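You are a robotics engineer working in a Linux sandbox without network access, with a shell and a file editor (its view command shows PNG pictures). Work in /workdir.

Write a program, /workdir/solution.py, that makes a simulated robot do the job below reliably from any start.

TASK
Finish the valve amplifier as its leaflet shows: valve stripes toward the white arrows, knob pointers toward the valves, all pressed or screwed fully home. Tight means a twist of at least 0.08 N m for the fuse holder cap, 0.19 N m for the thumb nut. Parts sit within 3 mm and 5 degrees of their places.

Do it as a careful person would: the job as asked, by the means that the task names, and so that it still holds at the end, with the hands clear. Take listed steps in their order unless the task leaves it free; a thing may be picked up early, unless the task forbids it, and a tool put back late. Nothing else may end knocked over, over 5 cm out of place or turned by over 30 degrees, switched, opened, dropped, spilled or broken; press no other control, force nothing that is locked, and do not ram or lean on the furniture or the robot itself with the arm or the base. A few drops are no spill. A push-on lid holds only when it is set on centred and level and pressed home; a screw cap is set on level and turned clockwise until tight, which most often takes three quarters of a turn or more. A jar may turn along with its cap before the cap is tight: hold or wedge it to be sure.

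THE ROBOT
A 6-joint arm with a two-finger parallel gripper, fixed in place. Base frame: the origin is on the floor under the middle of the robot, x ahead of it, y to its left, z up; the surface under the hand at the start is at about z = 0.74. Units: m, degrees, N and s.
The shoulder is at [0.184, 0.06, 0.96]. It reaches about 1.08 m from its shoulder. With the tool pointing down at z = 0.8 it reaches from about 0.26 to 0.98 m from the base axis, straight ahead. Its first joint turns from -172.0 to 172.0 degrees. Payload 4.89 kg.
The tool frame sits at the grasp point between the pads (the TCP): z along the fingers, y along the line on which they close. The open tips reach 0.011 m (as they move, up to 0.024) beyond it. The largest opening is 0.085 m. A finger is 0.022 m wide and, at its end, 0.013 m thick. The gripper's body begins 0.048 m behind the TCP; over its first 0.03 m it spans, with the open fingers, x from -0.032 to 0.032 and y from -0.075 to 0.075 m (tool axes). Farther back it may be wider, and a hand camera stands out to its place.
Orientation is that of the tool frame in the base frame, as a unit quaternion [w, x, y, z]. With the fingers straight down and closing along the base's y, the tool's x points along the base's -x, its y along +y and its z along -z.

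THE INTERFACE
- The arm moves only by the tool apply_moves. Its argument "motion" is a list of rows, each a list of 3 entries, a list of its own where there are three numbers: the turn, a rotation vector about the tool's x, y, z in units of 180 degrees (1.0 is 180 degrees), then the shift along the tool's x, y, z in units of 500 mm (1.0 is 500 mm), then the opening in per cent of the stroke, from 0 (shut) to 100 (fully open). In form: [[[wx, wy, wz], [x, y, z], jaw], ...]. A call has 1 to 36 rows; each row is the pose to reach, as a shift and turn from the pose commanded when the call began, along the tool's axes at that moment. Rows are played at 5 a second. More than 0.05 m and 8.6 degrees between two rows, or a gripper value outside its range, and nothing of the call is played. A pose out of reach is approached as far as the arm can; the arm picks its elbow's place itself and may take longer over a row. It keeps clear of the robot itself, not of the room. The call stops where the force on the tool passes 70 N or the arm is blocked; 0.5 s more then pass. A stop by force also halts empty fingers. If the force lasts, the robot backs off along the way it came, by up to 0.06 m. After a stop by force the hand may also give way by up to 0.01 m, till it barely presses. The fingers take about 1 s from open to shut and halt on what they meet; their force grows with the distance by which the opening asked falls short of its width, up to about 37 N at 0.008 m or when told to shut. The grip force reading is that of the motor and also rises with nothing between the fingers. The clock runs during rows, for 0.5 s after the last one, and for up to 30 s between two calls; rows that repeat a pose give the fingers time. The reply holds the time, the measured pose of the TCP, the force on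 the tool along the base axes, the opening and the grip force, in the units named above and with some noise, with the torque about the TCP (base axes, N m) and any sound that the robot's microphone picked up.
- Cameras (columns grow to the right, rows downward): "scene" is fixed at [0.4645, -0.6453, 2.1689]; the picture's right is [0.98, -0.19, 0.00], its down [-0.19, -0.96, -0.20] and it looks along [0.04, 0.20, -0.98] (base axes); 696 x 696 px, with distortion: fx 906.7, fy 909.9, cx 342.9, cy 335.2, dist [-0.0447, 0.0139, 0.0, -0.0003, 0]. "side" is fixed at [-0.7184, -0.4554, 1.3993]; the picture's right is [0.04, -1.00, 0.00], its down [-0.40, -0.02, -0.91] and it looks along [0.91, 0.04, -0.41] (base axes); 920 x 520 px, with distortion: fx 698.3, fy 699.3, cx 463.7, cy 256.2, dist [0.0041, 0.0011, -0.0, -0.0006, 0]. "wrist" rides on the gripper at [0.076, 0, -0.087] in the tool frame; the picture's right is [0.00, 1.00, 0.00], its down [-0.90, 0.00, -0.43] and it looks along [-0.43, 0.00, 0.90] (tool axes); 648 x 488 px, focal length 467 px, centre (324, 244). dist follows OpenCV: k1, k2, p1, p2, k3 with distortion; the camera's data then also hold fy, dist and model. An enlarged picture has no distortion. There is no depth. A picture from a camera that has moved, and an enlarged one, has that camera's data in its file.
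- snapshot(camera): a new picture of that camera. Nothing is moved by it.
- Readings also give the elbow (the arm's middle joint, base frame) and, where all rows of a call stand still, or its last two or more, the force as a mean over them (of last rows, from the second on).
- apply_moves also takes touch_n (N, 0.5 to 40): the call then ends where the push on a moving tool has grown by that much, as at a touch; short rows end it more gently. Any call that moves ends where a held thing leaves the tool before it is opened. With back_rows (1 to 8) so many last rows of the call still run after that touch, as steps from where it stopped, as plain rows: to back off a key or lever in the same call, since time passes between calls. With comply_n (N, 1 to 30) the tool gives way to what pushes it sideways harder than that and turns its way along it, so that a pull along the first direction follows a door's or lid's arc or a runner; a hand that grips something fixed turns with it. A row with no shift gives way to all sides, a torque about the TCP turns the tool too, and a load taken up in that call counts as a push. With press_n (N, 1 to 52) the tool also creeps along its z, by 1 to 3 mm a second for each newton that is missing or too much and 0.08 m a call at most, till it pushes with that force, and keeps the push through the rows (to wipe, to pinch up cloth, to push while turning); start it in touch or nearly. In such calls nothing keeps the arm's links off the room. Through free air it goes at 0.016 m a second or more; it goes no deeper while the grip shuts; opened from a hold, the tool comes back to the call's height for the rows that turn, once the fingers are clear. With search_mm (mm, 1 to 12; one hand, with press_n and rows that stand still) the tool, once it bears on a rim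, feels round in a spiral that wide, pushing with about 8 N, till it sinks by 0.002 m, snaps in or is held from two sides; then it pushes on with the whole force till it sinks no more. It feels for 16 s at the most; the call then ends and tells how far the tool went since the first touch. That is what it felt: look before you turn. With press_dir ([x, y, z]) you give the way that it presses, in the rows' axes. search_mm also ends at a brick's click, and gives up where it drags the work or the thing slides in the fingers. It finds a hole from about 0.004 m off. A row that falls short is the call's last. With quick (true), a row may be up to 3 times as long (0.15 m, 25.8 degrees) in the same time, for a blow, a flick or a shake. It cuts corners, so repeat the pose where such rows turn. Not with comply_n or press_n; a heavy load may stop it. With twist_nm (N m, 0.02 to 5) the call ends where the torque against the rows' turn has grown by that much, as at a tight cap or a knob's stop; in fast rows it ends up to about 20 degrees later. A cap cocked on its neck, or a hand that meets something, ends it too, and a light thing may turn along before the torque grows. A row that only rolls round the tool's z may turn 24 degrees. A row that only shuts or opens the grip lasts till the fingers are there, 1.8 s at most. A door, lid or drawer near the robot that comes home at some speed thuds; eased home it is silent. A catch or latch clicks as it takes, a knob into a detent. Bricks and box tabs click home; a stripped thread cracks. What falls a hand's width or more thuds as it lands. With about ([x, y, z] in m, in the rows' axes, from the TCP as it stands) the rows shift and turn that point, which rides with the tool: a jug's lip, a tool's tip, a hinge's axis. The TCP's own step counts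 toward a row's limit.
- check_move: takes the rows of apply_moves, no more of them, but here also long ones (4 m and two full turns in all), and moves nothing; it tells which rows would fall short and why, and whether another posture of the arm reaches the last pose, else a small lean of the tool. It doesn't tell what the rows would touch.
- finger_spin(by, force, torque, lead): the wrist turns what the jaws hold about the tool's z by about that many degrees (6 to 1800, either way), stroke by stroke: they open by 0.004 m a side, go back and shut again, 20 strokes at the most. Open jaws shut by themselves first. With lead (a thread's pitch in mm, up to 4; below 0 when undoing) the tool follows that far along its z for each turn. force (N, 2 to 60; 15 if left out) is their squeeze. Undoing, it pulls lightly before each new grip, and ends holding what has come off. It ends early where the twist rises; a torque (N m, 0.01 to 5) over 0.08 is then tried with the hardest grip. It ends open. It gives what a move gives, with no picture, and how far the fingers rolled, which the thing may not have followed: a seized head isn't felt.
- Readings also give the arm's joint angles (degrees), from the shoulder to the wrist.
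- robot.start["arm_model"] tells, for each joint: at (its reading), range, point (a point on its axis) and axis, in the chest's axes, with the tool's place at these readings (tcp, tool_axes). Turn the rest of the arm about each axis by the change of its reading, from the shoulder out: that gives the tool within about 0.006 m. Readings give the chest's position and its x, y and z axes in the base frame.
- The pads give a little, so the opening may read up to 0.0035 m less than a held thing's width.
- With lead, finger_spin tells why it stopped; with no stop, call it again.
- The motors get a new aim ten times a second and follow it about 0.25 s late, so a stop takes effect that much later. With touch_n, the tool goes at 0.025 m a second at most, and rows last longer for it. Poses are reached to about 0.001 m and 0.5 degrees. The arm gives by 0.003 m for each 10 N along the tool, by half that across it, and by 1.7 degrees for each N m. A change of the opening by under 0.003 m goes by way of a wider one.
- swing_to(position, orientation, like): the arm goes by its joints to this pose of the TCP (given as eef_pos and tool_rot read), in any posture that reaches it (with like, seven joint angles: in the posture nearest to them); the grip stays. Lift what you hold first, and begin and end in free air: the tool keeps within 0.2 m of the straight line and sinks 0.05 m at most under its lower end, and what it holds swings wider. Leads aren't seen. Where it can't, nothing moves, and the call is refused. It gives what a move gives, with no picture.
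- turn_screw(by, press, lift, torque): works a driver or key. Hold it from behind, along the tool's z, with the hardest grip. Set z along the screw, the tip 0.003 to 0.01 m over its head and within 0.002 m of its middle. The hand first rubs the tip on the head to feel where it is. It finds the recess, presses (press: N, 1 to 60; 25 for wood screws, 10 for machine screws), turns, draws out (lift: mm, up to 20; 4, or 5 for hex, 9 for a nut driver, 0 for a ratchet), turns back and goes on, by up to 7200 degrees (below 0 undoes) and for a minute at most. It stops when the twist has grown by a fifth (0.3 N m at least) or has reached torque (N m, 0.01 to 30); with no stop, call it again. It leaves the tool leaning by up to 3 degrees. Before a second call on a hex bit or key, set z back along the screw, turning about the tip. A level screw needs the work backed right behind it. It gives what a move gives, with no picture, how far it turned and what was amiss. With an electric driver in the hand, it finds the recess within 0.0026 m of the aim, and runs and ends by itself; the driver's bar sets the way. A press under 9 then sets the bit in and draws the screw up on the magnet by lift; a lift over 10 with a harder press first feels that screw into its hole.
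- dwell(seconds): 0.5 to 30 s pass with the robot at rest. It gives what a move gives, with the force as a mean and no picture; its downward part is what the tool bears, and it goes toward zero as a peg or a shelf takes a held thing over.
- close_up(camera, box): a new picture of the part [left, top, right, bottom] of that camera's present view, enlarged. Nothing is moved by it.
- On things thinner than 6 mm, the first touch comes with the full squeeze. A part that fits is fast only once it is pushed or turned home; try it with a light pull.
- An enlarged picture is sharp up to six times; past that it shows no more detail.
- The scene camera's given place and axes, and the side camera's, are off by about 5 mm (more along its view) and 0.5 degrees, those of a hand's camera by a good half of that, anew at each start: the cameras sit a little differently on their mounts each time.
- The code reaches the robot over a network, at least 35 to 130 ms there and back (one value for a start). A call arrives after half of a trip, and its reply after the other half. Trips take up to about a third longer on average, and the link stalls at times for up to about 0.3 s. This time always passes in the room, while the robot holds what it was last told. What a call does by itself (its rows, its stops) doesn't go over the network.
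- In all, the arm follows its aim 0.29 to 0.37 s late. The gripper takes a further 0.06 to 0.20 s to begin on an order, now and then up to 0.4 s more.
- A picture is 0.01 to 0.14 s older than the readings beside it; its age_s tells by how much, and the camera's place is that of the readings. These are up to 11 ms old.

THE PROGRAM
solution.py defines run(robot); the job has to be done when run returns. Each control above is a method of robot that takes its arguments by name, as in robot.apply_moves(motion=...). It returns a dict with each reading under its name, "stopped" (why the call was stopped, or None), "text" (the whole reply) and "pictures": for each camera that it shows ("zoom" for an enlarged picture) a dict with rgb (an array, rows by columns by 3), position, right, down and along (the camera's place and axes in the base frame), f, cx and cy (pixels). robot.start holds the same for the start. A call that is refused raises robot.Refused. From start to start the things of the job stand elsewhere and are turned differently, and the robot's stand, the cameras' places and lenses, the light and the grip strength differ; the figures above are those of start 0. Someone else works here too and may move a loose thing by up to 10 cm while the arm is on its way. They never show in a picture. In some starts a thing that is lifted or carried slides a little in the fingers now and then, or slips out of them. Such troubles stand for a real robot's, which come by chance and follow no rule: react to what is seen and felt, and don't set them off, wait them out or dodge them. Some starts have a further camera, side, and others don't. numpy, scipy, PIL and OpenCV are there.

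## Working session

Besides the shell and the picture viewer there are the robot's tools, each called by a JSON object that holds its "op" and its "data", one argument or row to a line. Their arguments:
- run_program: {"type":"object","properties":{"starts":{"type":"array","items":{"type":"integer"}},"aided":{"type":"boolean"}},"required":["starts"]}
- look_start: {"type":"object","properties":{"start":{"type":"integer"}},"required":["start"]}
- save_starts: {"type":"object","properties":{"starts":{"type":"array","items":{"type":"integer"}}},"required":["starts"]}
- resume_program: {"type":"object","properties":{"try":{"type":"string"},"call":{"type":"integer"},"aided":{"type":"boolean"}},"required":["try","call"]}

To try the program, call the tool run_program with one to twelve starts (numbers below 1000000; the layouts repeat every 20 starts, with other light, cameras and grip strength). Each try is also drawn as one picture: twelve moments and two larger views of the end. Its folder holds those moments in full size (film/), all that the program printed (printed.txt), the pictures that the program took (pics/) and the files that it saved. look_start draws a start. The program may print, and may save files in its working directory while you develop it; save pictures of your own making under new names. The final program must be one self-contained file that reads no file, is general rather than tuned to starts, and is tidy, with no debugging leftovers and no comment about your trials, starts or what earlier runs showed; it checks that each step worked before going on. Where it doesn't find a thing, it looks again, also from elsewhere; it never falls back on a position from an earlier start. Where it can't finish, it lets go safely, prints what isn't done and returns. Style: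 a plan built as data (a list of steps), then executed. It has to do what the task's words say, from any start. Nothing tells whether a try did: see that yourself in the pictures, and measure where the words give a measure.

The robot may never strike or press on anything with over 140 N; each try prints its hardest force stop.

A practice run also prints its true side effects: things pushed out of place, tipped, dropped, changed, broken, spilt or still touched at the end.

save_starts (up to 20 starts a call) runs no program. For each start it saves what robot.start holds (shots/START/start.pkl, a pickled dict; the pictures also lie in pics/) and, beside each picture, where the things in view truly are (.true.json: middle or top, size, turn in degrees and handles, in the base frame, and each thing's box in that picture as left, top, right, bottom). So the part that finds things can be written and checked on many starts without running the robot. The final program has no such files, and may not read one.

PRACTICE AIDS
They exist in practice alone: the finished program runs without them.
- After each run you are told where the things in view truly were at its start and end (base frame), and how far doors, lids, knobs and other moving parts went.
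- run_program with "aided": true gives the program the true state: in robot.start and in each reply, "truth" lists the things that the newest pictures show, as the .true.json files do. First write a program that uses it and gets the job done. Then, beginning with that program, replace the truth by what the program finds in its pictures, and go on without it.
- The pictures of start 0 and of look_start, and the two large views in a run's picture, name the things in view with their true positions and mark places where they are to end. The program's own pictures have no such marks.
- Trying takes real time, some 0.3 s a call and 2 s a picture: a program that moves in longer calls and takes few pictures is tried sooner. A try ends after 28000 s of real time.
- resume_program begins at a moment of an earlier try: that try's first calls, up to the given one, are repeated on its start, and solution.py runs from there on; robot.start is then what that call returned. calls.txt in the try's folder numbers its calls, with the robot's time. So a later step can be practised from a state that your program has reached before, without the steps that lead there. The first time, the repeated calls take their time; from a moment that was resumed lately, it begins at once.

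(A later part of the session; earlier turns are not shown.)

```bash
cd /workdir; cat src/c_parts.py src/d_room.py
```

```text
# ---------------------------------------------------------------- finding the parts

class Kind:
    """A kind of round part.

    outline: (radius, height) of the rings that make its silhouette.
    rims: (radius, height, share) of further visible edges; share is the part of the ring that shows.
    tint: ranges of brightness, redness and yellowness.
    """

    def __init__(self, name, radius, height, outline=(), rims=(), tint=None):
        self.name, self.radius, self.height = name, radius, height
        self.outline, self.rims, self.tint = outline, rims, tint


KNOB_OUTLINE = ((11.9, 1.1), (11.6, 16.5), (10.3, 19.0))
RED_KNOB = Kind('red knob', 12.0, 19.0, KNOB_OUTLINE, tint=((-9, 9), (0.55, 9), (-0.25, 0.3)))
BLACK_KNOB = Kind('black knob', 12.0, 19.0, KNOB_OUTLINE, tint=((-9, -0.55), (-0.15, 0.15), (-0.2, 0.1)))
JEWEL = Kind('lamp jewel', 10.0, 20.0, ((9.5, 4.2), (9.5, 12.2), (8.9, 14.5), (5.1, 19.0)), tint=((-9, 9), (-9, -0.6), (0.2, 9)))
CAP = Kind('fuse holder cap', 11.0, 29.0, ((10.8, 0.9), (10.75, 27.85), (9.4, 29.0)), tint=((-9, 9), (0.17, 0.58), (0.05, 0.5)))
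NUT = Kind('thumb nut', 13.0, 15.0, ((12.65, 5.1), (12.65, 14.65)), ((3.25, 14.65, 1.0),), tint=((-9, 9), (0.0, 0.55), (0.52, 9)))
CAN = Kind('shield can', 19.0, 84.0, rims=((18.2, 84.0, 1.0), (8.0, 83.7, 1.0), (19.2, 83.0, 0.5)), tint=((-9, 9), (-0.15, 0.18), (-0.25, 0.15)))
SHORT_VALVE = Kind('short valve', 15.0, 64.0, rims=((15.0, 1.7, 0.45), (14.95, 16.7, 0.5), (11.45, 25.2, 0.65)))
TALL_VALVE = Kind('tall valve', 16.0, 86.0, rims=((16.0, 1.5, 0.45), (15.95, 20.4, 0.5), (11.45, 29.1, 0.7)))
RECTIFIER = Kind('rectifier valve', 21.0, 98.0, rims=((16.6, 1.7, 0.45), (16.55, 20.4, 0.5), (11.45, 29.1, 0.7)))
GUARD = Kind('valve guard', 27.0, 14.0)
FUSE = Kind('fuse', 3.0, 32.0, ((3.1, 25.0), (3.0, 31.5)), ((2.6, 32.0, 1.0),))
BARE_FUSE = Kind('fuse', 3.0, 32.0, rims=((2.9, 0.0, 0.45), (2.9, -0.2, 0.45), (2.85, 6.25, 0.4), (2.85, 25.0, 0.4), (2.6, 31.8, 1.0)))


def tints(rgb, grey):
    """Log brightness, redness and yellowness of colours, against the table's grey."""
    logs = np.log((rgb + 6.0) / (grey + 6.0))
    return logs.mean(-1), logs[..., 0] - logs[..., 1], logs[..., 1] - logs[..., 2]


def table_grey(view):
    """The colour of the table: the commonest one that is neither dark nor vivid."""
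    rgb = view.rgb[::4, ::4].reshape(-1, 3).astype(np.float32)
    high = rgb.max(1)
    rgb = rgb[(high >= 0.55 * np.percentile(high, 75)) & (high < 250)]
    hues = np.stack(tints(rgb, np.ones(3))[1:], 1)
    counts, reds, yellows = np.histogram2d(*hues.T, bins=30, range=((-0.25, 0.35), (-0.15, 0.45)))
    red, yellow = np.unravel_index(np.argmax(ndimage.gaussian_filter(counts, 1.0, mode='constant')), counts.shape)
    near = np.hypot(*(hues - [reds[red] + 0.01, yellows[yellow] + 0.01]).T) < 0.06
    return np.median(rgb[near], 0) if near.any() else np.full(3, 130.0, np.float32)


def likeness(rgb, grey, tint):
    """From 0 to 1, how well colours lie within a tint's ranges."""
    result = 1.0
    for value, (low, high), soft in zip(tints(rgb, grey), tint, (0.25, 0.1, 0.1)):
        result = result * np.clip(np.minimum(value - low, high - value) / soft + 0.5, 0, 1)
    return result.astype(np.float32)


def ring_kernel(inner, outer, step, wave=None):
    x, y = grid(outer + step, outer + step, step)
    radius = np.hypot(x, y)
    kernel = np.clip(np.minimum(radius - inner, outer - radius) / step + 0.5, 0, 1)
    kernel /= kernel.sum()
    return (kernel if wave is None else kernel * wave(2 * np.arctan2(y, x))).astype(np.float32)


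def round_edges(plan, radius, step):
    """For each cell of a plan view, how well edges follow a circle around it (up to 1)."""
    logs = np.log(plan + 6.0)
    dx, dy = (cv2.Sobel(logs, cv2.CV_32F, *axis) / (8 * step) for axis in ((1, 0), (0, 1)))
    xx, yy, xy = (dx * dx).mean(2), (dy * dy).mean(2), (dx * dy).mean(2)
    power = xx + yy + 0.015 ** 2
    return sum(cv2.filter2D(part / power, -1, ring_kernel(radius - 1.2, radius + 1.2, step, wave))
               for part, wave in ((xx - yy, np.cos), (2 * xy, np.sin)))


def evidence(view, kind, frame, x, y, step):
    """For each spot of a grid on the table, how much it looks as if the part stood there."""
    image = view.smoothed(frame.origin, 0.5)
    grey = table_grey(view)
    match = likeness(image, grey, kind.tint)
    top = view.colours(frame.world(x, y, kind.height - 1), image)
    if kind is CAN:
        rings = [round_edges(top, radius, step) for radius in (18.5, 8.0)]
        plain = cv2.filter2D(view.colours(frame.world(x, y, kind.height), match), -1, ring_kernel(0, 17, step))
        return np.sqrt(np.clip(rings[0], 0, 1) * np.clip(rings[1], 0, 1)) * 1.6 * plain
    levels = [view.colours(frame.world(x, y, share * kind.height), match) for share in (0.25, 0.5, 0.85)]
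    inside = cv2.filter2D(np.mean(levels, 0), -1, ring_kernel(-1, 0.8 * kind.radius, step))
    around = cv2.filter2D(levels[1], -1, ring_kernel(kind.radius + 4, kind.radius + 11, step))
    if kind is BLACK_KNOB:
        rim = cv2.filter2D(view.colours(frame.world(x, y, kind.height - 2), match), -1, ring_kernel(9.5, 12.0, step))
        neutral = cv2.filter2D(likeness(top, grey, CAN.tint), -1, ring_kernel(-1, 9, step))
        shape = np.clip(round_edges(top, 11.5, step) / 0.55, 0, 1)
        return (np.maximum(inside, 0.5 * (rim + shape)) - around) * neutral * (0.5 + 0.5 * shape)
    return inside - 1.3 * around


def cover(view, corners):
    """Marks what lies behind a convex body as unseen."""
    ahead = (corners - view.place) @ view.axes[:, 2] > 20
    if ahead.sum() >= 3:
        pixels = np.clip(view.pixels(corners[ahead]), -3e4, 3e4).astype(np.int32)
        cv2.fillConvexPoly(view.clear, cv2.convexHull(pixels), 0)


def box_corners(low, high):
    return np.array(np.meshgrid(*zip(low, high))).reshape(3, -1).T


def candidates(views, kind, frame, half_x, half_y):
    """Likely places of a part around the frame's origin, the best first, as (score, place)."""
    step = 1.0 if kind in (CAN, BLACK_KNOB) else 2.0
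    x, y = grid(half_x, half_y, step)
    middle = frame.world(x, y, 0.9 * kind.height)
    total, weight = 0.0, 0.0
    for view in views:
        seen = cv2.filter2D(view.shows(middle).astype(np.float32), -1, ring_kernel(-1, kind.radius, step)) ** 3
        total, weight = total + seen * evidence(view, kind, frame, x, y, step), weight + seen
    score = total / (weight + 0.12)
    rows, cols = np.nonzero((score == ndimage.maximum_filter(score, int(24 / step) + 1)) & (score > 0.3))
    return sorted(((float(score[r, c]), frame.world(x[r, c], y[r, c])) for r, c in zip(rows, cols)), key=lambda c: -c[0])


def ring_points(base, axes, radius, height, angles):
    angles = np.radians(angles)
    return base + np.stack(np.broadcast_arrays(radius * np.cos(angles), radius * np.sin(angles), height), -1) @ axes.T


def contour(view, kind, base, axes):
    """Points along the edges that the part shows to the camera, and a second point a little farther along each."""
    points, onward = [], []
    if kind.outline:
        cloud = np.vstack([ring_points(base, axes, r, z, np.arange(0, 360, 7.5)) for r, z in kind.outline])
        loop = cloud[cv2.convexHull(view.pixels(cloud).astype(np.float32), returnPoints=False)[:, 0]]
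        loop = np.vstack([loop, loop[:1]])
        run = np.r_[0, np.cumsum(np.linalg.norm(np.diff(view.pixels(loop), axis=0), axis=1))]
        for shift, store in ((0.0, points), (0.003, onward)):
            marks = (np.arange(80) / 80 + shift) * run[-1]
            store.append(np.stack([np.interp(marks, run, loop[:, k]) for k in range(3)], -1))
    facing = bearing((view.place - base) @ axes)
    for radius, height, share in kind.rims:
        angles = facing + np.linspace(-180, 180, int(50 * share), endpoint=False) * share
        points.append(ring_points(base, axes, radius, height, angles))
        onward.append(ring_points(base, axes, radius, height, angles + 1))
    return np.vstack(points), np.vstack(onward)


def edge_fit(view, points, onward, ways, reach, doubt=(0.0, 0.0)):
    """Shifts a set of edge points along two ways until they lie on the picture's edges.

    Gives the strength of the edges (0 to 1) and the shift. `reach` is the farthest shift, one for both
    ways or one for each; `doubt` is the strength that each millimetre along a way has to gain.
    """
    along = view.pixels(onward) - view.pixels(points)
    normals = (along[:, ::-1] * [1, -1] / np.linalg.norm(along, axis=1, keepdims=True)).astype(np.float32)
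    shown = view.shows(points)
    if shown.mean() < 0.3:
        return 0.0, np.zeros(3)
    points, normals = points[shown], normals[shown]
    grain = view.grain(points.mean(0))

    def search(start, span, step, blur):
        image = np.log(view.smoothed(points.mean(0), max(blur, 0.6 * grain)) + 10.0)
        cells = np.stack(grid(*np.broadcast_to(span, 2), step), -1)
        shifts = start + cells.reshape(-1, 2)
        pixels = view.pixels(points + (shifts @ ways[:2])[:, None]).astype(np.float32)
        gap = normals * np.float32(max(1.5 * blur / grain, 1.0))
        near, far = (cv2.remap(image, *np.moveaxis(pixels + side * gap, -1, 0), cv2.INTER_LINEAR,
                               borderMode=cv2.BORDER_REPLICATE) for side in (-1, 1))
        contrast = np.sqrt(((near - far) ** 2).mean(-1))
        score, place = peak(((contrast / (contrast + 0.2)).mean(1) - abs(shifts) @ doubt).reshape(cells.shape[:2]))
        return score, start + step * place

    starts = (search(np.zeros(2), reach, 0.5, 0.45)[1], np.zeros(2))
    score, shift = max((search(start, np.minimum(reach, 0.8), 0.1, 0.2) for start in starts), key=lambda found: found[0])
    return score + abs(shift) @ doubt, shift @ ways[:2]


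def pinpoint(view, kind, base, reach=4.0):
    """The exact place of a part that stands near `base`, and the strength of its edges."""
    score, shift = edge_fit(view, *contour(view, kind, base, np.eye(3)), np.eye(3), reach)
    return score, base + shift


def match_plan(view, image, pattern, half_x, half_y, around, reach, height, turns, step):
    """Searches a flat pattern at a height, near a frame. Gives the score and the pattern's frame."""
    template = cv2.GaussianBlur(pattern(*grid(half_x, half_y, step)).astype(np.float32), (0, 0), 0.7)
    image = cv2.GaussianBlur(image, (0, 0), 0.4 * step / view.grain(around.origin))
    x, y = grid(half_x + reach, half_y + reach, step)
    best = (-1.0, around)
    for turn in turns:
        frame = Frame(around.origin, around.yaw + turn)
        points = frame.world(x, y, height)
        plan, shown = view.colours(points, image), view.shows(points)
        if shown.any():
            plan[~shown] = np.median(plan[shown])
            plan += np.random.default_rng(0).normal(0, 0.04, plan.shape).astype(np.float32)
            score, place = peak(cv2.matchTemplate(plan, template, cv2.TM_CCOEFF_NORMED))
            best = max(best, (score, Frame(frame.world(*(place * step)), frame.yaw)), key=lambda m: m[0])
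    return best


def fit_frame(view, frame, points, onward, reach=5.0):
    """Moves and turns a frame a little until each half of its edges lies on the picture's edges."""
    shown = view.shows(frame.world(*points.T))
    points, onward = points[shown], onward[shown]
    if len(points) < 20 or np.ptp(points[:, 0]) < 30:
        return 0.0, frame
    left = points[:, 0] < points[:, 0].mean()
    for span in (reach, 1.0):
        ends, shifts, scores = [], [], []
        for half in (left, ~left):
            score, shift = edge_fit(view, frame.world(*points[half].T), frame.world(*onward[half].T), frame.axes.T, span)
            ends.append(points[half, 0].mean())
            shifts.append(shift @ frame.axes)
            scores.append(score)
        slope = (shifts[1][1] - shifts[0][1]) / (ends[1] - ends[0])
        along = np.average([shifts[0][0], shifts[1][0]], weights=np.square(scores) + 1e-6)
        frame = Frame(frame.world(along, shifts[0][1] - slope * ends[0]), frame.yaw + np.degrees(slope))
    return min(scores), frame


def line_points(*segments):
    """Edge points along straight segments, each with a point a little farther along."""
    points, onward = [], []
    for start, end in np.array(segments, float):
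        count = max(int(np.linalg.norm(end - start) / 4), 2)
        marks = start + (np.arange(count)[:, None] + 0.5) / count * (end - start)
        points.append(marks)
        onward.append(marks + 0.01 * (end - start))
    return np.vstack(points), np.vstack(onward)


RACK_TOP = 20.0
RACK_SPAN = (-183.0, 142.0)
RACK_SEATS = (-112.0, -56.0, 0.0, 56.0, 112.0)
RACK_FUSE = -164.0


RACK_TINT = ((-1.1, 0.1), (-0.12, 0.12), (-0.25, -0.05))
RACK_EDGES = line_points(*[((RACK_SPAN[0], y, RACK_TOP), (RACK_SPAN[1], y, RACK_TOP)) for y in (-30, 30)],
                         *[((x, -30, RACK_TOP), (x, 30, RACK_TOP)) for x in RACK_SPAN for _ in range(3)])


def rack_pattern(x, y):
    image = np.where((x > RACK_SPAN[0]) & (x < RACK_SPAN[1]) & (abs(y) < 30), 1.0, 0.0)
    for seat in RACK_SEATS:
        image[np.hypot(x - seat, y) < 20] = 0.35
    return image


def find_rack(view, around):
    """The rack's frame: its origin is under the middle valve, its x points away from the fuse."""
    image = likeness(view.smoothed(around.origin, 1.0), table_grey(view), RACK_TINT)
    score, frame = match_plan(view, image, rack_pattern, 200, 42, around, 200, RACK_TOP, range(-45, 46, 3), 4.0)
    score, frame = match_plan(view, image, rack_pattern, 200, 42, frame, 8, RACK_TOP, np.arange(-2, 2.1, 0.5), 2.0)
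    return score, fit_frame(view, frame, *RACK_EDGES)[1]


def valve_kind(views, base):
    """Tells a valve by the colour of its base."""
    samples = []
    for view in views:
        facing = bearing(view.place - base) + np.arange(-50, 51, 10)
        points = np.stack([ring_points(base, np.eye(3), 15.0, z, facing) for z in (5, 9, 13)])
        if view.shows(points).all():
            samples.append([np.median(value) for value in tints(view.colours(points), table_grey(view))])
    if not samples:
        return None
    _, red, yellow = np.mean(samples, 0)
    return SHORT_VALVE if red > 0.4 else RECTIFIER if red + yellow > 0.17 else TALL_VALVE


def ridge(values, gap):
    """By how much each column stands out from those `gap` to either side, in most rows."""
    sides = np.maximum(np.roll(values, gap, 1), np.roll(values, -gap, 1))
    return ndimage.gaussian_filter1d(np.median(values - sides, 0), gap / 4, mode='wrap')


def mark_angle(profile, values, gap):
    """The strength and the middle, in degrees, of the light mark that a profile shows."""
    top = int(np.argmax(profile))
    near = np.arange(-gap, gap + 1)
    light = np.median(values[:, (top + near) % 360], 0)
    light = light - np.linspace(light[0], light[-1], len(light))
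    weight = np.clip(light / max(light.max(), 1e-6) - 0.25, 0, 0.5) + 1e-9
    return float(profile[top]), top + float(weight @ near / weight.sum())


def stripe(view, kind, base, axes=np.eye(3)):
    """The strength and the direction, in the given axes, of the white stripe on a valve's base."""
    angles = np.arange(360.0)
    points = np.stack([ring_points(base, axes, kind.rims[0][0] + 0.2, z, angles) for z in np.linspace(4, 15, 9)])
    values = np.log(view.colours(points, view.smoothed(base, 0.2)).min(-1) + 15.0)
    facing = abs(wrap(angles - bearing((view.place - base) @ axes))) < 73
    return mark_angle(ridge(values, 11) * (facing & view.shows(points).all(0)), values, 11)


def pointer(view, base, axes=np.eye(3)):
    """The strength and the direction, in the given axes, of the white line on a knob."""
    image = view.smoothed(base, 0.15)
    points = np.stack([ring_points(base, axes, r, 19.1, np.arange(360.0)) for r in np.linspace(5.5, 9.5, 9)])
    values = np.log(view.colours(points, image).min(-1) + 15.0)
    strength, angle = mark_angle(ridge(values, 18), values, 18)
    across, along = np.meshgrid(np.linspace(-2.2, 2.2, 45), np.linspace(3.5, 9.3, 15))
    strip = base + np.stack([along, across, np.full_like(along, 19.1)], -1) @ (axes @ rot_z(angle)).T
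    light = view.colours(strip, image).min(-1)
    light -= np.linspace(light[:, :4].mean(1), light[:, -4:].mean(1), 45, axis=1)
    weight = np.clip(light / np.maximum(light.max(1, keepdims=True), 1.0) - 0.3, 0, 0.4) + 1e-9
    slope = np.polyfit(along[:, 0], (weight * across).sum(1) / weight.sum(1), 1)[0]
    return strength, angle + float(np.clip(np.degrees(slope), -6, 6))


GUARD_TOP = 14.0
GUARD_SLOTS = np.arange(-120.0, 121.0, 16.0)
GUARD_EDGES = line_points(*[((x + side, -15, GUARD_TOP), (x + side, 15, GUARD_TOP)) for x in GUARD_SLOTS for side in (-3, 3)],
                          *[((x - 2.5, y, GUARD_TOP), (x + 2.5, y, GUARD_TOP)) for x in GUARD_SLOTS for y in (-17, 17)],
                          *[((-165, y, GUARD_TOP), (165, y, GUARD_TOP)) for y in (-27, 27)])


def guard_pattern(x, y):
    image = np.where((abs(x) < 168) & (abs(y) < 27), 0.35, 0.0)
    image[(abs(x) < 124) & (abs(abs(x) % 16 - 8) < 3) & (abs(y) < 17)] = -0.9
    image[np.hypot(abs(x) - 150, y) < 3.8] = -0.9
    return image


def find_guard(view, around, reach, turns):
    image = np.log(view.rgb.mean(2, dtype=np.float32) + 10.0)
    _, frame = match_plan(view, image, guard_pattern, 180, 38, around, reach, GUARD_TOP, turns, 2.0)
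    score, frame = match_plan(view, image, guard_pattern, 180, 38, frame, 20, GUARD_TOP, np.arange(-2, 2.1, 0.5), 1.0)
    return score, fit_frame(view, frame, *GUARD_EDGES)[1]


LEAFLET_LEAN = 30.0


def leaflet_points(x, s):
    """Points of the leaflet in its own frame; s runs up the sheet."""
    return np.stack(np.broadcast_arrays(x, s * np.sin(np.radians(LEAFLET_LEAN)), s * np.cos(np.radians(LEAFLET_LEAN))), -1)


def find_leaflet(views, chassis):
    """The frame of the leaflet's lower edge, from its white margin and its two large dark pictures."""
    x, s = (a.ravel() for a in np.meshgrid(np.arange(-224.0, 225.0, 14.0), np.r_[-18.0, -4.0, np.arange(4.0, 100.0, 13.0)]))
    shade = np.where((abs(x) < 210) & (s > 0), 1.0, 0.3)
    shade[(x > 68) & (x < 192) & (s > 12) & (s < 76)] = -0.6
    shade[(abs(x + 20) < 45) & (s > 18) & (s < 76)] = -0.6
    sheet = leaflet_points(x, np.maximum(s, 0)) + np.minimum(s, 0)[:, None] * [0, 1, 0]
    images = [np.log(view.smoothed(chassis.world(0, 250), 5.0).mean(2) + 10.0) for view in views]

    def best(around, reach_x, reach_y, step, turns):
        found = []
        for turn in turns:
            origins = around.world(*(a.ravel() for a in grid(reach_x, reach_y, step)))
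            points = origins[:, None] + sheet @ rot_z(around.yaw + turn).T
            total = 0.0
            for view, image in zip(views, images):
                shown = view.shows(points)
                count = shown.sum(1, keepdims=True) + 1e-6
                a, b = ((v - (v * shown).sum(1, keepdims=True) / count) * shown for v in (view.colours(points, image), shade))
                total = total + (a * b).sum(1) / np.sqrt((a * a).sum(1) * (b * b).sum(1) + 1.0) * np.sqrt(count[:, 0] / len(x))
            found.append((total.max(), Frame(origins[np.argmax(total)], around.yaw + turn)))
        return max(found, key=lambda f: f[0])

    _, frame = best(Frame(chassis.world(0, 280), chassis.yaw), 240, 135, 15.0, range(-36, 37, 4))
    return best(frame, 15, 15, 3.0, range(-4, 5))


ARROW_EDGES = [((x + side * 5.1, -33.1, DECK), (x, -20.8, DECK)) for x, _ in SOCKETS for side in (-1, 1)]
PANEL_EDGES = line_points(*[((-168, y, DECK), (168, y, DECK)) for y in (-87.15, -34.95)],
                          *[((x, -86, DECK), (x, -36, DECK)) for x in (-170.1, 170.1) for _ in range(2)], *ARROW_EDGES * 2)


# ---------------------------------------------------------------- room for the hand

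CAMERA_PLACE = np.array([76.2, 0.0, -86.7])
CAMERA_LEAN = 25.45


def tip_length(width):
    """How far the finger tips reach beyond the TCP at an opening."""
    return np.sqrt(57.15 ** 2 - (width / 2 - 4.9) ** 2) - 32.5


def hand_slabs(width, opening):
    """The hand as boxes: least x, greatest x, half of y, and the underside's height over the TCP."""
    tip = tip_length(width)
    return np.array([(-11, 11, opening / 2 + 13, -tip), (-13, 13, opening / 2 + 22, 24 - tip),
                     (-14, 14, opening / 2 + 31, 36 - tip), (-8, 8, min(opening / 2 + 38, 77), 35 - tip),
                     (-18, 18, 75, 34), (-30, 30, 32, 52), (-37, 37, 30, 82), (-55, -30, 22, 82), (30, 100, 17, 78)])


def clearance(columns, tcp, heading, width, opening):
    """The least gap between the hand and upright columns (x, y, radius, top) on its way down to the TCP's place."""
    columns = columns[np.hypot(*(columns[:, :2] - tcp[:2]).T) < 150]
    if not len(columns):
        return 50.0
    x, y = ((columns[:, :2] - tcp[:2]) @ pointing_down(heading)[:2, :2]).T
    low, high, half, under = hand_slabs(width, opening).T[:, :, None]
    dx, dy = np.maximum(low - x, x - high), abs(y) - half
    aside = np.hypot(np.maximum(dx, 0), np.maximum(dy, 0)) + np.minimum(np.maximum(dx, dy), 0) - columns[:, 2]
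    return float(np.maximum(aside, tcp[2] + under - columns[:, 3]).min())


def in_sight(columns, tcp, heading, target):
    """Whether the hand camera has a free line to the target."""
    line = np.linspace(tcp + pointing_down(heading) @ CAMERA_PLACE, target, 30)[:, None]
    columns = columns[np.hypot(*(columns[:, :2] - tcp[:2]).T) < 100]
    return not ((np.linalg.norm(line[..., :2] - columns[:, :2], axis=2) < columns[:, 2] + 10) & (line[..., 2] < columns[:, 3])).any()


def block(frame, left, right, front, back, top):
    """A box as many thin columns."""
    x, y = (a.ravel() for a in np.meshgrid(np.linspace(left, right, int((right - left) / 6) + 2),
                                           np.linspace(front, back, int((back - front) / 6) + 2)))
    points = frame.world(x, y, top)
    return np.c_[points[:, :2], np.zeros(len(x)), points[:, 2]]


def part_columns(kind, base):
    tiers = {SHORT_VALVE: ((15, 58), (10, 64)), TALL_VALVE: ((16, 80), (10, 86)),
             RECTIFIER: ((21, 66), (17, 78), (14, 98))}.get(kind, ((kind.radius + 0.5, kind.height),))
    return np.array([(base[0], base[1], radius, base[2] + top) for radius, top in tiers])


def chassis_columns(chassis):
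    fixtures = ([(*xy, 16, SOCKET_TOP) for xy in SOCKETS] + [(*xy, 6, 76) for xy in SHAFTS + [LAMP]]
                + [(*xy, 6, POST_SHOULDER) for xy in POSTS] + [(*xy, 3, POST_TOP) for xy in POSTS]
                + [(*HOLDER, 10, 81), (-8, 69, 16, 107)] + [(128, y, 6, 62) for y in (-92, -98, -104)])
    x, y, radius, top = np.array(fixtures, float).T
    tops = chassis.world(x, y, top)
    return np.vstack([np.c_[tops[:, :2], radius, tops[:, 2]], block(chassis, -180, 180, -89, 101, DECK),
                      block(chassis, -152, -48, 47, 103, 112), block(chassis, 38, 157, 47, 103, 112)])


def leaflet_columns(leaflet):
    points = leaflet.world(*leaflet_points(*(a.ravel() for a in np.meshgrid(np.arange(-210, 211, 10), np.arange(5, 300, 10)))).T)
    return np.c_[points[:, :2], np.full(len(points), 5.0), points[:, 2]]
```

```bash
cd /workdir; cat src/e_arm.py src/f_bench.py
```

```text
# ---------------------------------------------------------------- the arm

STROKE = 85.0
WRIST_LIMIT = 165.0
ARM_LENGTH, WRIST_LENGTH, WRIST_ASIDE, WRIST_AHEAD = 817.0, 242.0, 134.0, 100.0
EASE = np.array([16.0, 10.0, 7.0, 5.0, 4.0, 3.0, 2.0, 1.0, 0.0])


def cover_fingers(view, place, axes, width):
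    tip = tip_length(width)
    for side in (-1, 1):
        pad = box_corners((-11.5, width / 2 - 0.3, tip - 38), (11.5, width / 2 + 8, tip + 0.5))
        link = box_corners((-16, width / 2 - 0.3, tip - 62), (16, width / 2 + 32, tip - 40))
        cover(view, place + (np.vstack([pad, link]) * [1, side, 1]) @ axes.T)


class Arm:
    """Moves the tool to poses of the base frame and takes pictures with the hand camera."""

    def __init__(self, robot):
        self.robot = robot
        self.mount = np.zeros(6)
        self.bias = np.zeros(3)
        self.offsets = []
        self.heard = ''
        self.read(robot.start)
        self.jaw = min(self.width, STROKE)
        self.resume()
        model = robot.start['arm_model']
        chest = np.array(robot.start['chest axes']).T
        self.pivot = 1000.0 * (robot.start['chest position'] + chest @ model['point'][0])

    def spare_reach(self, place, axes):
        """How far the elbow is from being stretched out with the tool at this pose."""
        wrist = place - WRIST_LENGTH * axes[:, 2] - self.pivot
        aside = direction(bearing(wrist) + np.degrees(np.arccos(WRIST_ASIDE / max(np.hypot(*wrist[:2]), WRIST_ASIDE))))
        ahead = np.cross(axes[:, 2], aside)
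        return ARM_LENGTH - np.linalg.norm(wrist - WRIST_ASIDE * aside - WRIST_AHEAD * ahead / max(np.linalg.norm(ahead), 1e-6))

    def within_reach(self, place, axes):
        """The place, drawn toward the robot as far as that is needed."""
        place = np.array(place, float)
        for _ in range(60):
            if self.spare_reach(place, axes) >= 10:
                break
            place -= 5 * direction(bearing(place - self.pivot))
        return place

    def read(self, reply):
        self.reply = reply
        w, x, y, z = reply['tool_rot']
        self.axes = Rotation.from_quat([x, y, z, w]).as_matrix()
        self.place = 1000.0 * np.array(reply['eef_pos']) - self.bias
        self.force = np.array(reply['contact_force'])
        self.twist = reply['wrist_torque'][2]
        self.roll = reply['joint angles'][-1]
        self.width = 1000.0 * reply['gripper_width']
        lines = reply.get('text', '').splitlines()
        self.stopped = reply.get('stopped') or ' '.join(line for line in lines if line.startswith('out of reach'))
        self.slipped = 'left the tool' in self.stopped
        self.heard += ''.join(line + ' ' for line in lines if line.startswith('heard'))

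    def resume(self):
        """Takes the measured pose as the commanded one."""
        self.aim, self.aim_axes = self.place.copy(), self.axes.copy()

    def wrist_turn(self, place, heading):
        """The last joint's angle at such a pose, not wrapped beyond what the shortest turn gives."""
        swing = wrap(bearing(place - self.pivot) - bearing(self.place - self.pivot))
        return wrap(self.roll + swing - (heading - self.heading))

    def allows(self, place, heading):
        return abs(self.wrist_turn(place, heading)) < WRIST_LIMIT

    @property
    def upright(self):
        """The hand's axes with z up and x along the heading."""
        return self.axes * [-1, 1, -1]

    @property
    def heading(self):
        return bearing(self.aim_axes[:, 1]) - 90.0

    @property
    def lean(self):
        return float(np.degrees(np.arcsin(self.aim_axes[2, 0])))

    def play(self, poses, **options):
        """Runs through poses (place, axes), in as many calls as they need. False if a call was stopped."""
        for first in range(0, len(poses), 36):
            part = poses[first:first + 36]
            rows = [[list(Rotation.from_matrix(self.aim_axes.T @ axes).as_rotvec() / np.pi),
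                     list(self.aim_axes.T @ (place - self.aim) / 500.0),
                     float(np.clip(100.0 * self.jaw / STROKE, 0.0, 100.0))] for place, axes in part]
            self.read(self.robot.apply_moves(motion=rows, **options))
            if self.stopped:
                self.resume()
                if self.slipped:
                    raise Trouble('the part slipped out of the fingers')
                return False
            self.aim, self.aim_axes = part[-1]
        return True

    def route(self, stops, step=45.0, ease=True):
        """Poses along straight lines through stops (place, heading, lean), easing into the last."""
        poses = []
        here = np.r_[self.aim, 0.0, self.lean]
        for k, (place, heading, lean) in enumerate(stops):
            swing = wrap(bearing(place - self.pivot) - bearing(self.place - self.pivot))
            there = np.r_[place, self.roll + swing - self.wrist_turn(place, heading), lean]
            length = np.linalg.norm(there[:3] - here[:3])
            tail = EASE[EASE < length] / length if ease and k == len(stops) - 1 and length > 2 else np.zeros(1)
            count = int(max(1, np.ceil(length / step), np.ceil(np.linalg.norm(there[3:] - here[3:]) / 8.0)))
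            if length < 0.01 and np.allclose(there, here, atol=0.01) and k < len(stops) - 1:
                continue
            for j, share in enumerate(np.r_[np.arange(1, count + 1) / count * (1 - tail[0]), 1 - tail[1:]]):
                turn = here[3:] + (there[3:] - here[3:]) * min((j + 1) / count, 1.0)
                poses.append((here[:3] + share * (there[:3] - here[:3]), pointing_down(self.heading + turn[0], turn[1])))
            here = there
        return poses

    def move(self, place=None, heading=None, lean=0.0, step=45.0, ease=True, **options):
        stop = (self.aim if place is None else np.array(place, float), self.heading if heading is None else heading, lean)
        return self.play(self.route([stop], step, ease), **options)

    def climb(self, place, heading, lean, level):
        """Stops from a place up to a level: straight up as far as the arm reaches, then drawn inward."""
        axes = pointing_down(heading, lean)
        top = at_height(place, level)
        while top[2] > place[2] and self.spare_reach(top, axes) < 10:
            top[2] -= 5
        return [(top, heading, lean), (self.within_reach(at_height(place, level), axes), heading, lean)]

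    def travel(self, place, heading, lean=0.0, level=None, ease=True):
        """Up to a safe level, across, and down to the place, where the tool comes to rest."""
        level = max(level, place[2])
        stops = self.climb(self.aim, self.heading, self.lean, level) if self.aim[2] < level - 1 else []
        if place[2] < level - 1:
            stops += self.climb(place, heading, lean, level)[::-1]
        poses = []
        for there, axes in self.route(stops + [(np.array(place, float), heading, lean)], ease=ease):
            there = self.within_reach(there, axes) if there[2] > level - 1 else there
            here = poses[-1][0] if poses else self.aim
            if np.linalg.norm(there - here) > 49:
                poses.append(((here + there) / 2, axes))
            poses.append((there, axes))
        if not self.play(poses if ease else poses + poses[-1:] * 3):
            raise Trouble('the arm was stopped on its way: ' + self.stopped)

    def feel(self, place, force, step=4.0, beyond=0.0, way=-UP):
        """Goes straight down to a place, and that far beyond it, until something resists with that force.

        A stop short of the place is tried again, as long as that gains ground. Gives the way that is left.
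        """
        axes = self.aim_axes
        left = np.inf
        for _ in range(6):
            length = (place - self.aim) @ way
            start, span = place - length * way, max(length + beyond, 0.0)
            count = int(np.ceil(span / step)) + 1
            free = self.play([(start + way * span * k / count, axes) for k in range(1, count + 1)], touch_n=force)
            before, left = left, (place - self.place) @ way
            if free or left < 1.5 or before - left < 0.5:
                break
        return left

    def settle(self, place, heading, within=0.55):
        """Nudges the tool until it reads the pose."""
        axes = pointing_down(heading)
        for _ in range(6):
            error = place - self.place
            turn = Rotation.from_matrix(axes @ self.axes.T).as_rotvec(degrees=True)
            if abs(error[:2]).max() < within and abs(error[2]) < 1.1 and abs(turn).max() < 0.6:
                break
            nudge = Rotation.from_rotvec(np.clip(0.6 * turn * (abs(turn) > 0.3), -4, 4), degrees=True).as_matrix()
            self.play([(self.aim + np.clip(0.6 * error, -10, 10), nudge @ self.aim_axes)])
        self.aim, self.aim_axes = np.array(place, float), axes

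    def set_jaw(self, width, rows=1):
        self.jaw = width
        return self.play([(self.aim, self.aim_axes)] * rows)

    def search(self, force):
        """Feels round in a spiral until the held part sinks into its fitting."""
        self.play([(self.aim, self.aim_axes)] * 2, press_n=force, search_mm=5.0)
        self.resume()

    def turn(self, angle, step, sink=0.0, **options):
        """Turns the tool clockwise while it sinks by that much. False if it was stopped."""
        shares = np.linspace(0, 1, int(np.ceil(angle / step)) + 1)[1:]
        return self.play([(self.aim - UP * sink * k, pointing_down(self.heading - angle * k)) for k in shares], **options)

    def look(self, box=None):
        """A picture of the hand camera, enlarged if a box is given."""
        if box is None:
            picture = self.robot.snapshot(camera='wrist')['pictures']['wrist']
        else:
            picture = self.robot.close_up(camera='wrist', box=[int(v) for v in box])['pictures']['zoom']
        self.offsets.append((self.axes, 1000.0 * (np.array(self.reply['eef_pos']) - picture['position'])))
        view = View(picture, self.mount)
        cover_fingers(view, self.place, self.axes, self.width)
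        return view

    def look_at(self, middle, radius):
        """An enlarged picture of a ball in space."""
        lens = self.robot.start['pictures']['wrist']
        local = (middle - self.place) @ self.axes - CAMERA_PLACE
        down, right, along = Rotation.from_euler('y', CAMERA_LEAN, degrees=True).apply(local) * [-1, 1, 1]
        size = np.array(lens['rgb'].shape[1::-1])
        half = size * np.clip(lens['f'] * radius / along / size[1], 0.1, 0.5)
        centre = np.clip(lens['f'] * np.array([right, down]) / along + [lens['cx'], lens['cy']], half, size - half)
        return self.look(np.r_[centre - half, centre + half])

    def learn_bias(self):
        """The pose reading has a small fixed offset against the camera's place; turning the tool reveals it."""
        rows = np.vstack([np.hstack([np.eye(3), -axes]) for axes, _ in self.offsets] + [0.05 * np.eye(6)])
        values = np.concatenate([offset + axes @ CAMERA_PLACE for axes, offset in self.offsets] + [np.zeros(6)])
        bias = np.linalg.lstsq(rows, values, rcond=None)[0][:3]
        self.aim = self.aim + self.bias - bias
        self.bias = bias
        self.read(self.reply)


def viewpoint(target, heading, lean, distance):
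    """The tool's place from which the hand camera has the target in its middle at that distance."""
    axes = pointing_down(heading, lean)
    sight = axes @ [-np.sin(np.radians(CAMERA_LEAN)), 0.0, np.cos(np.radians(CAMERA_LEAN))]
    return np.asarray(target) - distance * sight - axes @ CAMERA_PLACE


# ---------------------------------------------------------------- the bench

SAFE_LEVEL = 245.0
LOOSE_STOCK = {RED_KNOB: 2, BLACK_KNOB: 2, JEWEL: 1, CAP: 1, NUT: 2, CAN: 2}
RACK_STOCK = {SHORT_VALVE: 2, TALL_VALVE: 2, RECTIFIER: 1, FUSE: 1}
# Views as (x, y on the chassis, heading from its back, lean, distance).
CHASSIS_VIEWS = ((0, 0, 0, 0, 320), (-90, 0, 0, 0, 320), (-30, -90, 80, 0, 320), (30, 70, 80, 10, 320),
                 (0, 0, 30, 25, 320), (90, 0, 0, -12, 370), (-20, 70, -90, 0, 320), (20, -90, -90, 15, 320))
LEAFLET_VIEW = (0, 330, 0, -5, 600)
LOOSE_VIEWS = ((270, 40, -90, 5, 520), (290, -40, 0, 0, 450), (290, 150, 0, 0, 450))
MORE_LOOSE_VIEWS = ((250, -110, 70, 15, 380), (250, 210, 70, 15, 380), (380, 40, 70, 15, 420))
RACK_VIEWS = ((-300, 50, 80, 10, 470), (-320, 20, 0, 5, 520), (-300, 50, -80, 10, 520))


class Part:
    """A part: the middle of its base, and the direction of its stripe or pointer if it has one."""

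    def __init__(self, kind, base, mark=None):
        self.kind, self.base, self.mark = kind, base, mark


class Bench:
    """What is known of the things on the table, and the looks that keep it up to date.

    `parts` wait on the table or in the rack; `fitted` are on the chassis, in its frame.
    """

    def __init__(self, arm):
        self.arm = arm
        self.chassis = self.rack = self.guard = self.leaflet = None
        self.parts, self.fitted, self.vacated = [], [], []
        self.looks, self.references = [], []
        self.level = SAFE_LEVEL

    @property
    def back(self):
        return self.chassis.yaw + 90.0

    @property
    def table(self):
        return TABLE_GUESS if self.chassis is None else self.chassis.origin[2]

    def go(self, place, heading, lean=0.0, ease=True):
        self.arm.travel(place, heading, lean, self.table + self.level, ease)

    def face(self, target, heading, lean, distance):
        """Turns the hand camera to the target, from a safe height."""
        place = viewpoint(target, heading, lean, distance)
        place[2] = max(place[2], self.table + self.level)
        place = self.arm.within_reach(place, pointing_down(heading, lean))
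        roll = self.arm.wrist_turn(place, heading)
        self.go(place, heading + roll - np.clip(roll, -WRIST_LIMIT, WRIST_LIMIT), lean, ease=False)

    def see(self, target, heading, lean, distance):
        self.face(target, heading, lean, distance)
        self.looks.append((self.arm.aim, self.arm.heading, lean, self.arm.look()))
        return self.looks[-1][-1]

    def see_around(self, middle, radius):
        """Enlarged pictures of a ball in space from four sides."""
        views = []
        for turn in (135, 45, -45, -135):
            self.face(middle, self.back + turn, -8, 370)
            views.append(self.arm.look_at(middle, radius))
        return views

    def see_from(self, x, y, turn, lean, distance):
        return self.see(self.chassis.world(x, y), self.back + turn, lean, distance)

    def columns(self, around, radius=12.0):
        """Everything that the hand could meet, except what stands right at a place."""
        columns = [chassis_columns(self.chassis), leaflet_columns(self.leaflet), block(self.rack, *RACK_SPAN, -30, 30, RACK_TOP)]
        columns += [part_columns(part.kind, part.base) for part in self.parts]
        columns += [block(self.chassis, -168, 168, -27, 27, part.base[2] + GUARD_TOP) if part.kind is GUARD
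                    else part_columns(part.kind, self.chassis.world(*part.base)) for part in self.fitted]
        if self.guard is not None:
            columns.append(block(self.guard, -168, 168, -27, 27, GUARD_TOP))
        columns = np.vstack(columns)
        return columns[(np.hypot(*(columns[:, :2] - around[:2]).T) > radius) | (columns[:, 2] == 0)]

    def hide_furniture(self, view):
        """Marks the chassis, what is on it and the leaflet as not to be searched."""
        boxes = [((-182, -91, 0), (182, 103, DECK)), ((-152, 47, DECK), (157, 103, 112))]
        boxes += [((x - 6, y - 6, DECK), (x + 6, y + 6, POST_TOP)) for x, y in POSTS]
        for part in self.fitted:
            half = np.array([168 if part.kind is GUARD else part.kind.radius, part.kind.radius, 0])
            boxes.append((part.base - half, part.base + half + UP * part.kind.height))
        for low, high in boxes:
            cover(view, self.chassis.world(*box_corners(low, high).T))
        if self.leaflet is not None:
            cover(view, self.leaflet.world(*leaflet_points(np.array([-210, 210, 210, -210]), np.array([0, 0, 297, 297])).T))
        return view

    def survey(self):
        self.find_chassis()
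        views = [self.see_from(*place) for place in LOOSE_VIEWS + (LEAFLET_VIEW,) + RACK_VIEWS[:1]]
        score, self.leaflet = find_leaflet([self.hide_furniture(view) for view in views], self.chassis)
        NOTE('leaflet', score, self.chassis.local(self.leaflet.origin), wrap(self.leaflet.yaw - self.chassis.yaw))
        self.find_rack(views[-1])
        self.find_guard(views[-1])
        self.find_loose(views[:3])
        self.references = list(self.looks)

    def find_chassis(self):
        """Finds the bare chassis and, from its pin holes, the hand camera's true mount."""
        arm = self.arm
        pictures = [arm.robot.start['pictures'][name] for name in ('scene', 'wrist')]
        for swing in (-35, 70, -35, None):
            for _, guess in sorted((spot_chassis(View(picture)) for picture in pictures), key=lambda found: -found[0]):
                _, chassis = spot_chassis(self.see(guess.world(0, 0, DECK), guess.yaw + 90, 10, 420))
                if self.calibrate(chassis):
                    return
            if swing is not None:
                self.go(arm.pivot + rot_z(swing) @ (arm.aim - arm.pivot), arm.heading + swing, ease=False)
                pictures = [arm.robot.snapshot(camera=name)['pictures'][name] for name in ('scene', 'wrist')]
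        raise Trouble('the chassis was not found')

    def calibrate(self, chassis):
        views = []
        for x, y, turn, lean, distance in CHASSIS_VIEWS:
            views.append(self.see(chassis.world(x, y, SOCKET_TOP), chassis.yaw + 90 + turn, lean, distance))
            if len(views) == 1 and len(pin_holes(views[0], chassis, 16)[0]) < 24:
                return False
        for reach in (16, 2):
            chassis, mount, error = adjust(views, [pin_holes(view, chassis, reach) for view in views], chassis)
        if error > 0.4:
            return False
        self.chassis, self.arm.mount = chassis, mount
        self.arm.learn_bias()
        return True

    def panel_fits(self, view):
        points, onward = (self.chassis.world(*edges.T) for edges in PANEL_EDGES)
        score, shift = edge_fit(view, points, onward, self.chassis.axes.T, 3.0)
        NOTE('panel', score, shift @ self.chassis.axes)
        return score > 0.45 and np.linalg.norm(shift) < 1.0

    def check_chassis(self):
        if not self.panel_fits(self.arm.look()) and not self.panel_fits(self.see_from(0, 60, 0, 10, 480)):
            raise Trouble('the chassis is not where it was')

    def follow_chassis(self):
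        """Finds the chassis anew if it has been moved."""
        for turn in (0, 30, -30):
            view = self.see_from(0, 60, turn, 10, 480)
            if self.panel_fits(view):
                return
            _, rough = spot_chassis(view)
            score, chassis = fit_frame(view, Frame(at_height(rough.origin, self.table), rough.yaw), *PANEL_EDGES, reach=8.0)
            NOTE('chassis anew', score, self.chassis.local(chassis.origin), wrap(chassis.yaw - self.chassis.yaw))
            if score > 0.55:
                self.chassis = chassis
                return
        raise Trouble('the chassis was not found again')

    def find_again(self, kind):
        self.follow_chassis()
        if kind is GUARD:
            self.find_guard()
        elif kind in RACK_STOCK:
            self.find_rack()
        else:
            self.find_loose()

    def stock(self, kind):
        """How many parts of a kind are still to be fitted."""
        return {**LOOSE_STOCK, **RACK_STOCK}[kind] - sum(part.kind is kind for part in self.fitted)

    def missing(self, kinds):
        return [kind for kind in kinds if sum(part.kind is kind for part in self.parts) < self.stock(kind)]

    def find_loose(self, views=None):
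        """Finds the parts that stand on the table, with more looks if any is missing."""
        views = views or [self.see_from(*place) for place in LOOSE_VIEWS]
        area = Frame(self.chassis.world(290, 40), self.chassis.yaw)
        for more in ((), MORE_LOOSE_VIEWS):
            views = [self.hide_furniture(view) for view in views + [self.see_from(*place) for place in more]]
            self.parts = [part for part in self.parts if part.kind not in LOOSE_STOCK]
            for kind in self.missing(LOOSE_STOCK):
                found = candidates(views, kind, area, 220, 300)[:self.stock(kind)]
                NOTE(kind.name, [(round(score, 2), self.chassis.local(base)[:2]) for score, base in found])
                self.parts += [Part(kind, base) for score, base in found if score > 0.5]
            if not self.missing(LOOSE_STOCK):
                return

    def find_rack(self, view=None):
        """Finds the rack and what stands in it, with more looks if anything is missing."""
        for place in RACK_VIEWS:
            score, self.rack = find_rack(view or self.see_from(*place), Frame(self.chassis.world(-270, 40), self.back))
            view = None
            NOTE('rack', score)
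            views = [self.see(self.rack.world(-20, 0, 30), self.rack.yaw + turn, -8, 350) for turn in (40, -40)]
            self.parts = [part for part in self.parts if part.kind not in RACK_STOCK]
            shifts = []
            for seat in RACK_SEATS:
                base = self.rack.world(seat, 0, RACK_TOP)
                kind = valve_kind(views, base)
                if kind in self.missing(RACK_STOCK):
                    fits = [pinpoint(seen, kind, base, 7.0) for seen in views]
                    score, found = max(fits, key=lambda fit: fit[0])
                    strength, mark = max(stripe(seen, kind, fit[1]) for seen, fit in zip(views, fits))
                    NOTE(kind.name, np.array([10 * fit[0] for fit in fits]), self.rack.local(found), strength, wrap(mark - self.rack.yaw - 180))
                    if score > 0.38:
                        self.parts.append(Part(kind, found, mark))
                        shifts.append(found - base)
            if shifts:
                self.rack = Frame(self.rack.origin + np.median(shifts, 0), self.rack.yaw)
            self.parts += [Part(FUSE, self.rack.world(RACK_FUSE, 0, 4.0))] * self.stock(FUSE)
            if not self.missing(RACK_STOCK):
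                return

    def find_guard(self, view=None):
        for place in RACK_VIEWS:
            score, guard = find_guard(view or self.see_from(*place), Frame(self.chassis.world(-360, 40), self.back), 200, range(-40, 41, 4))
            view = None
            NOTE('guard', score)
            if score > 0.45:
                self.guard = guard
                return
        self.guard = None
```

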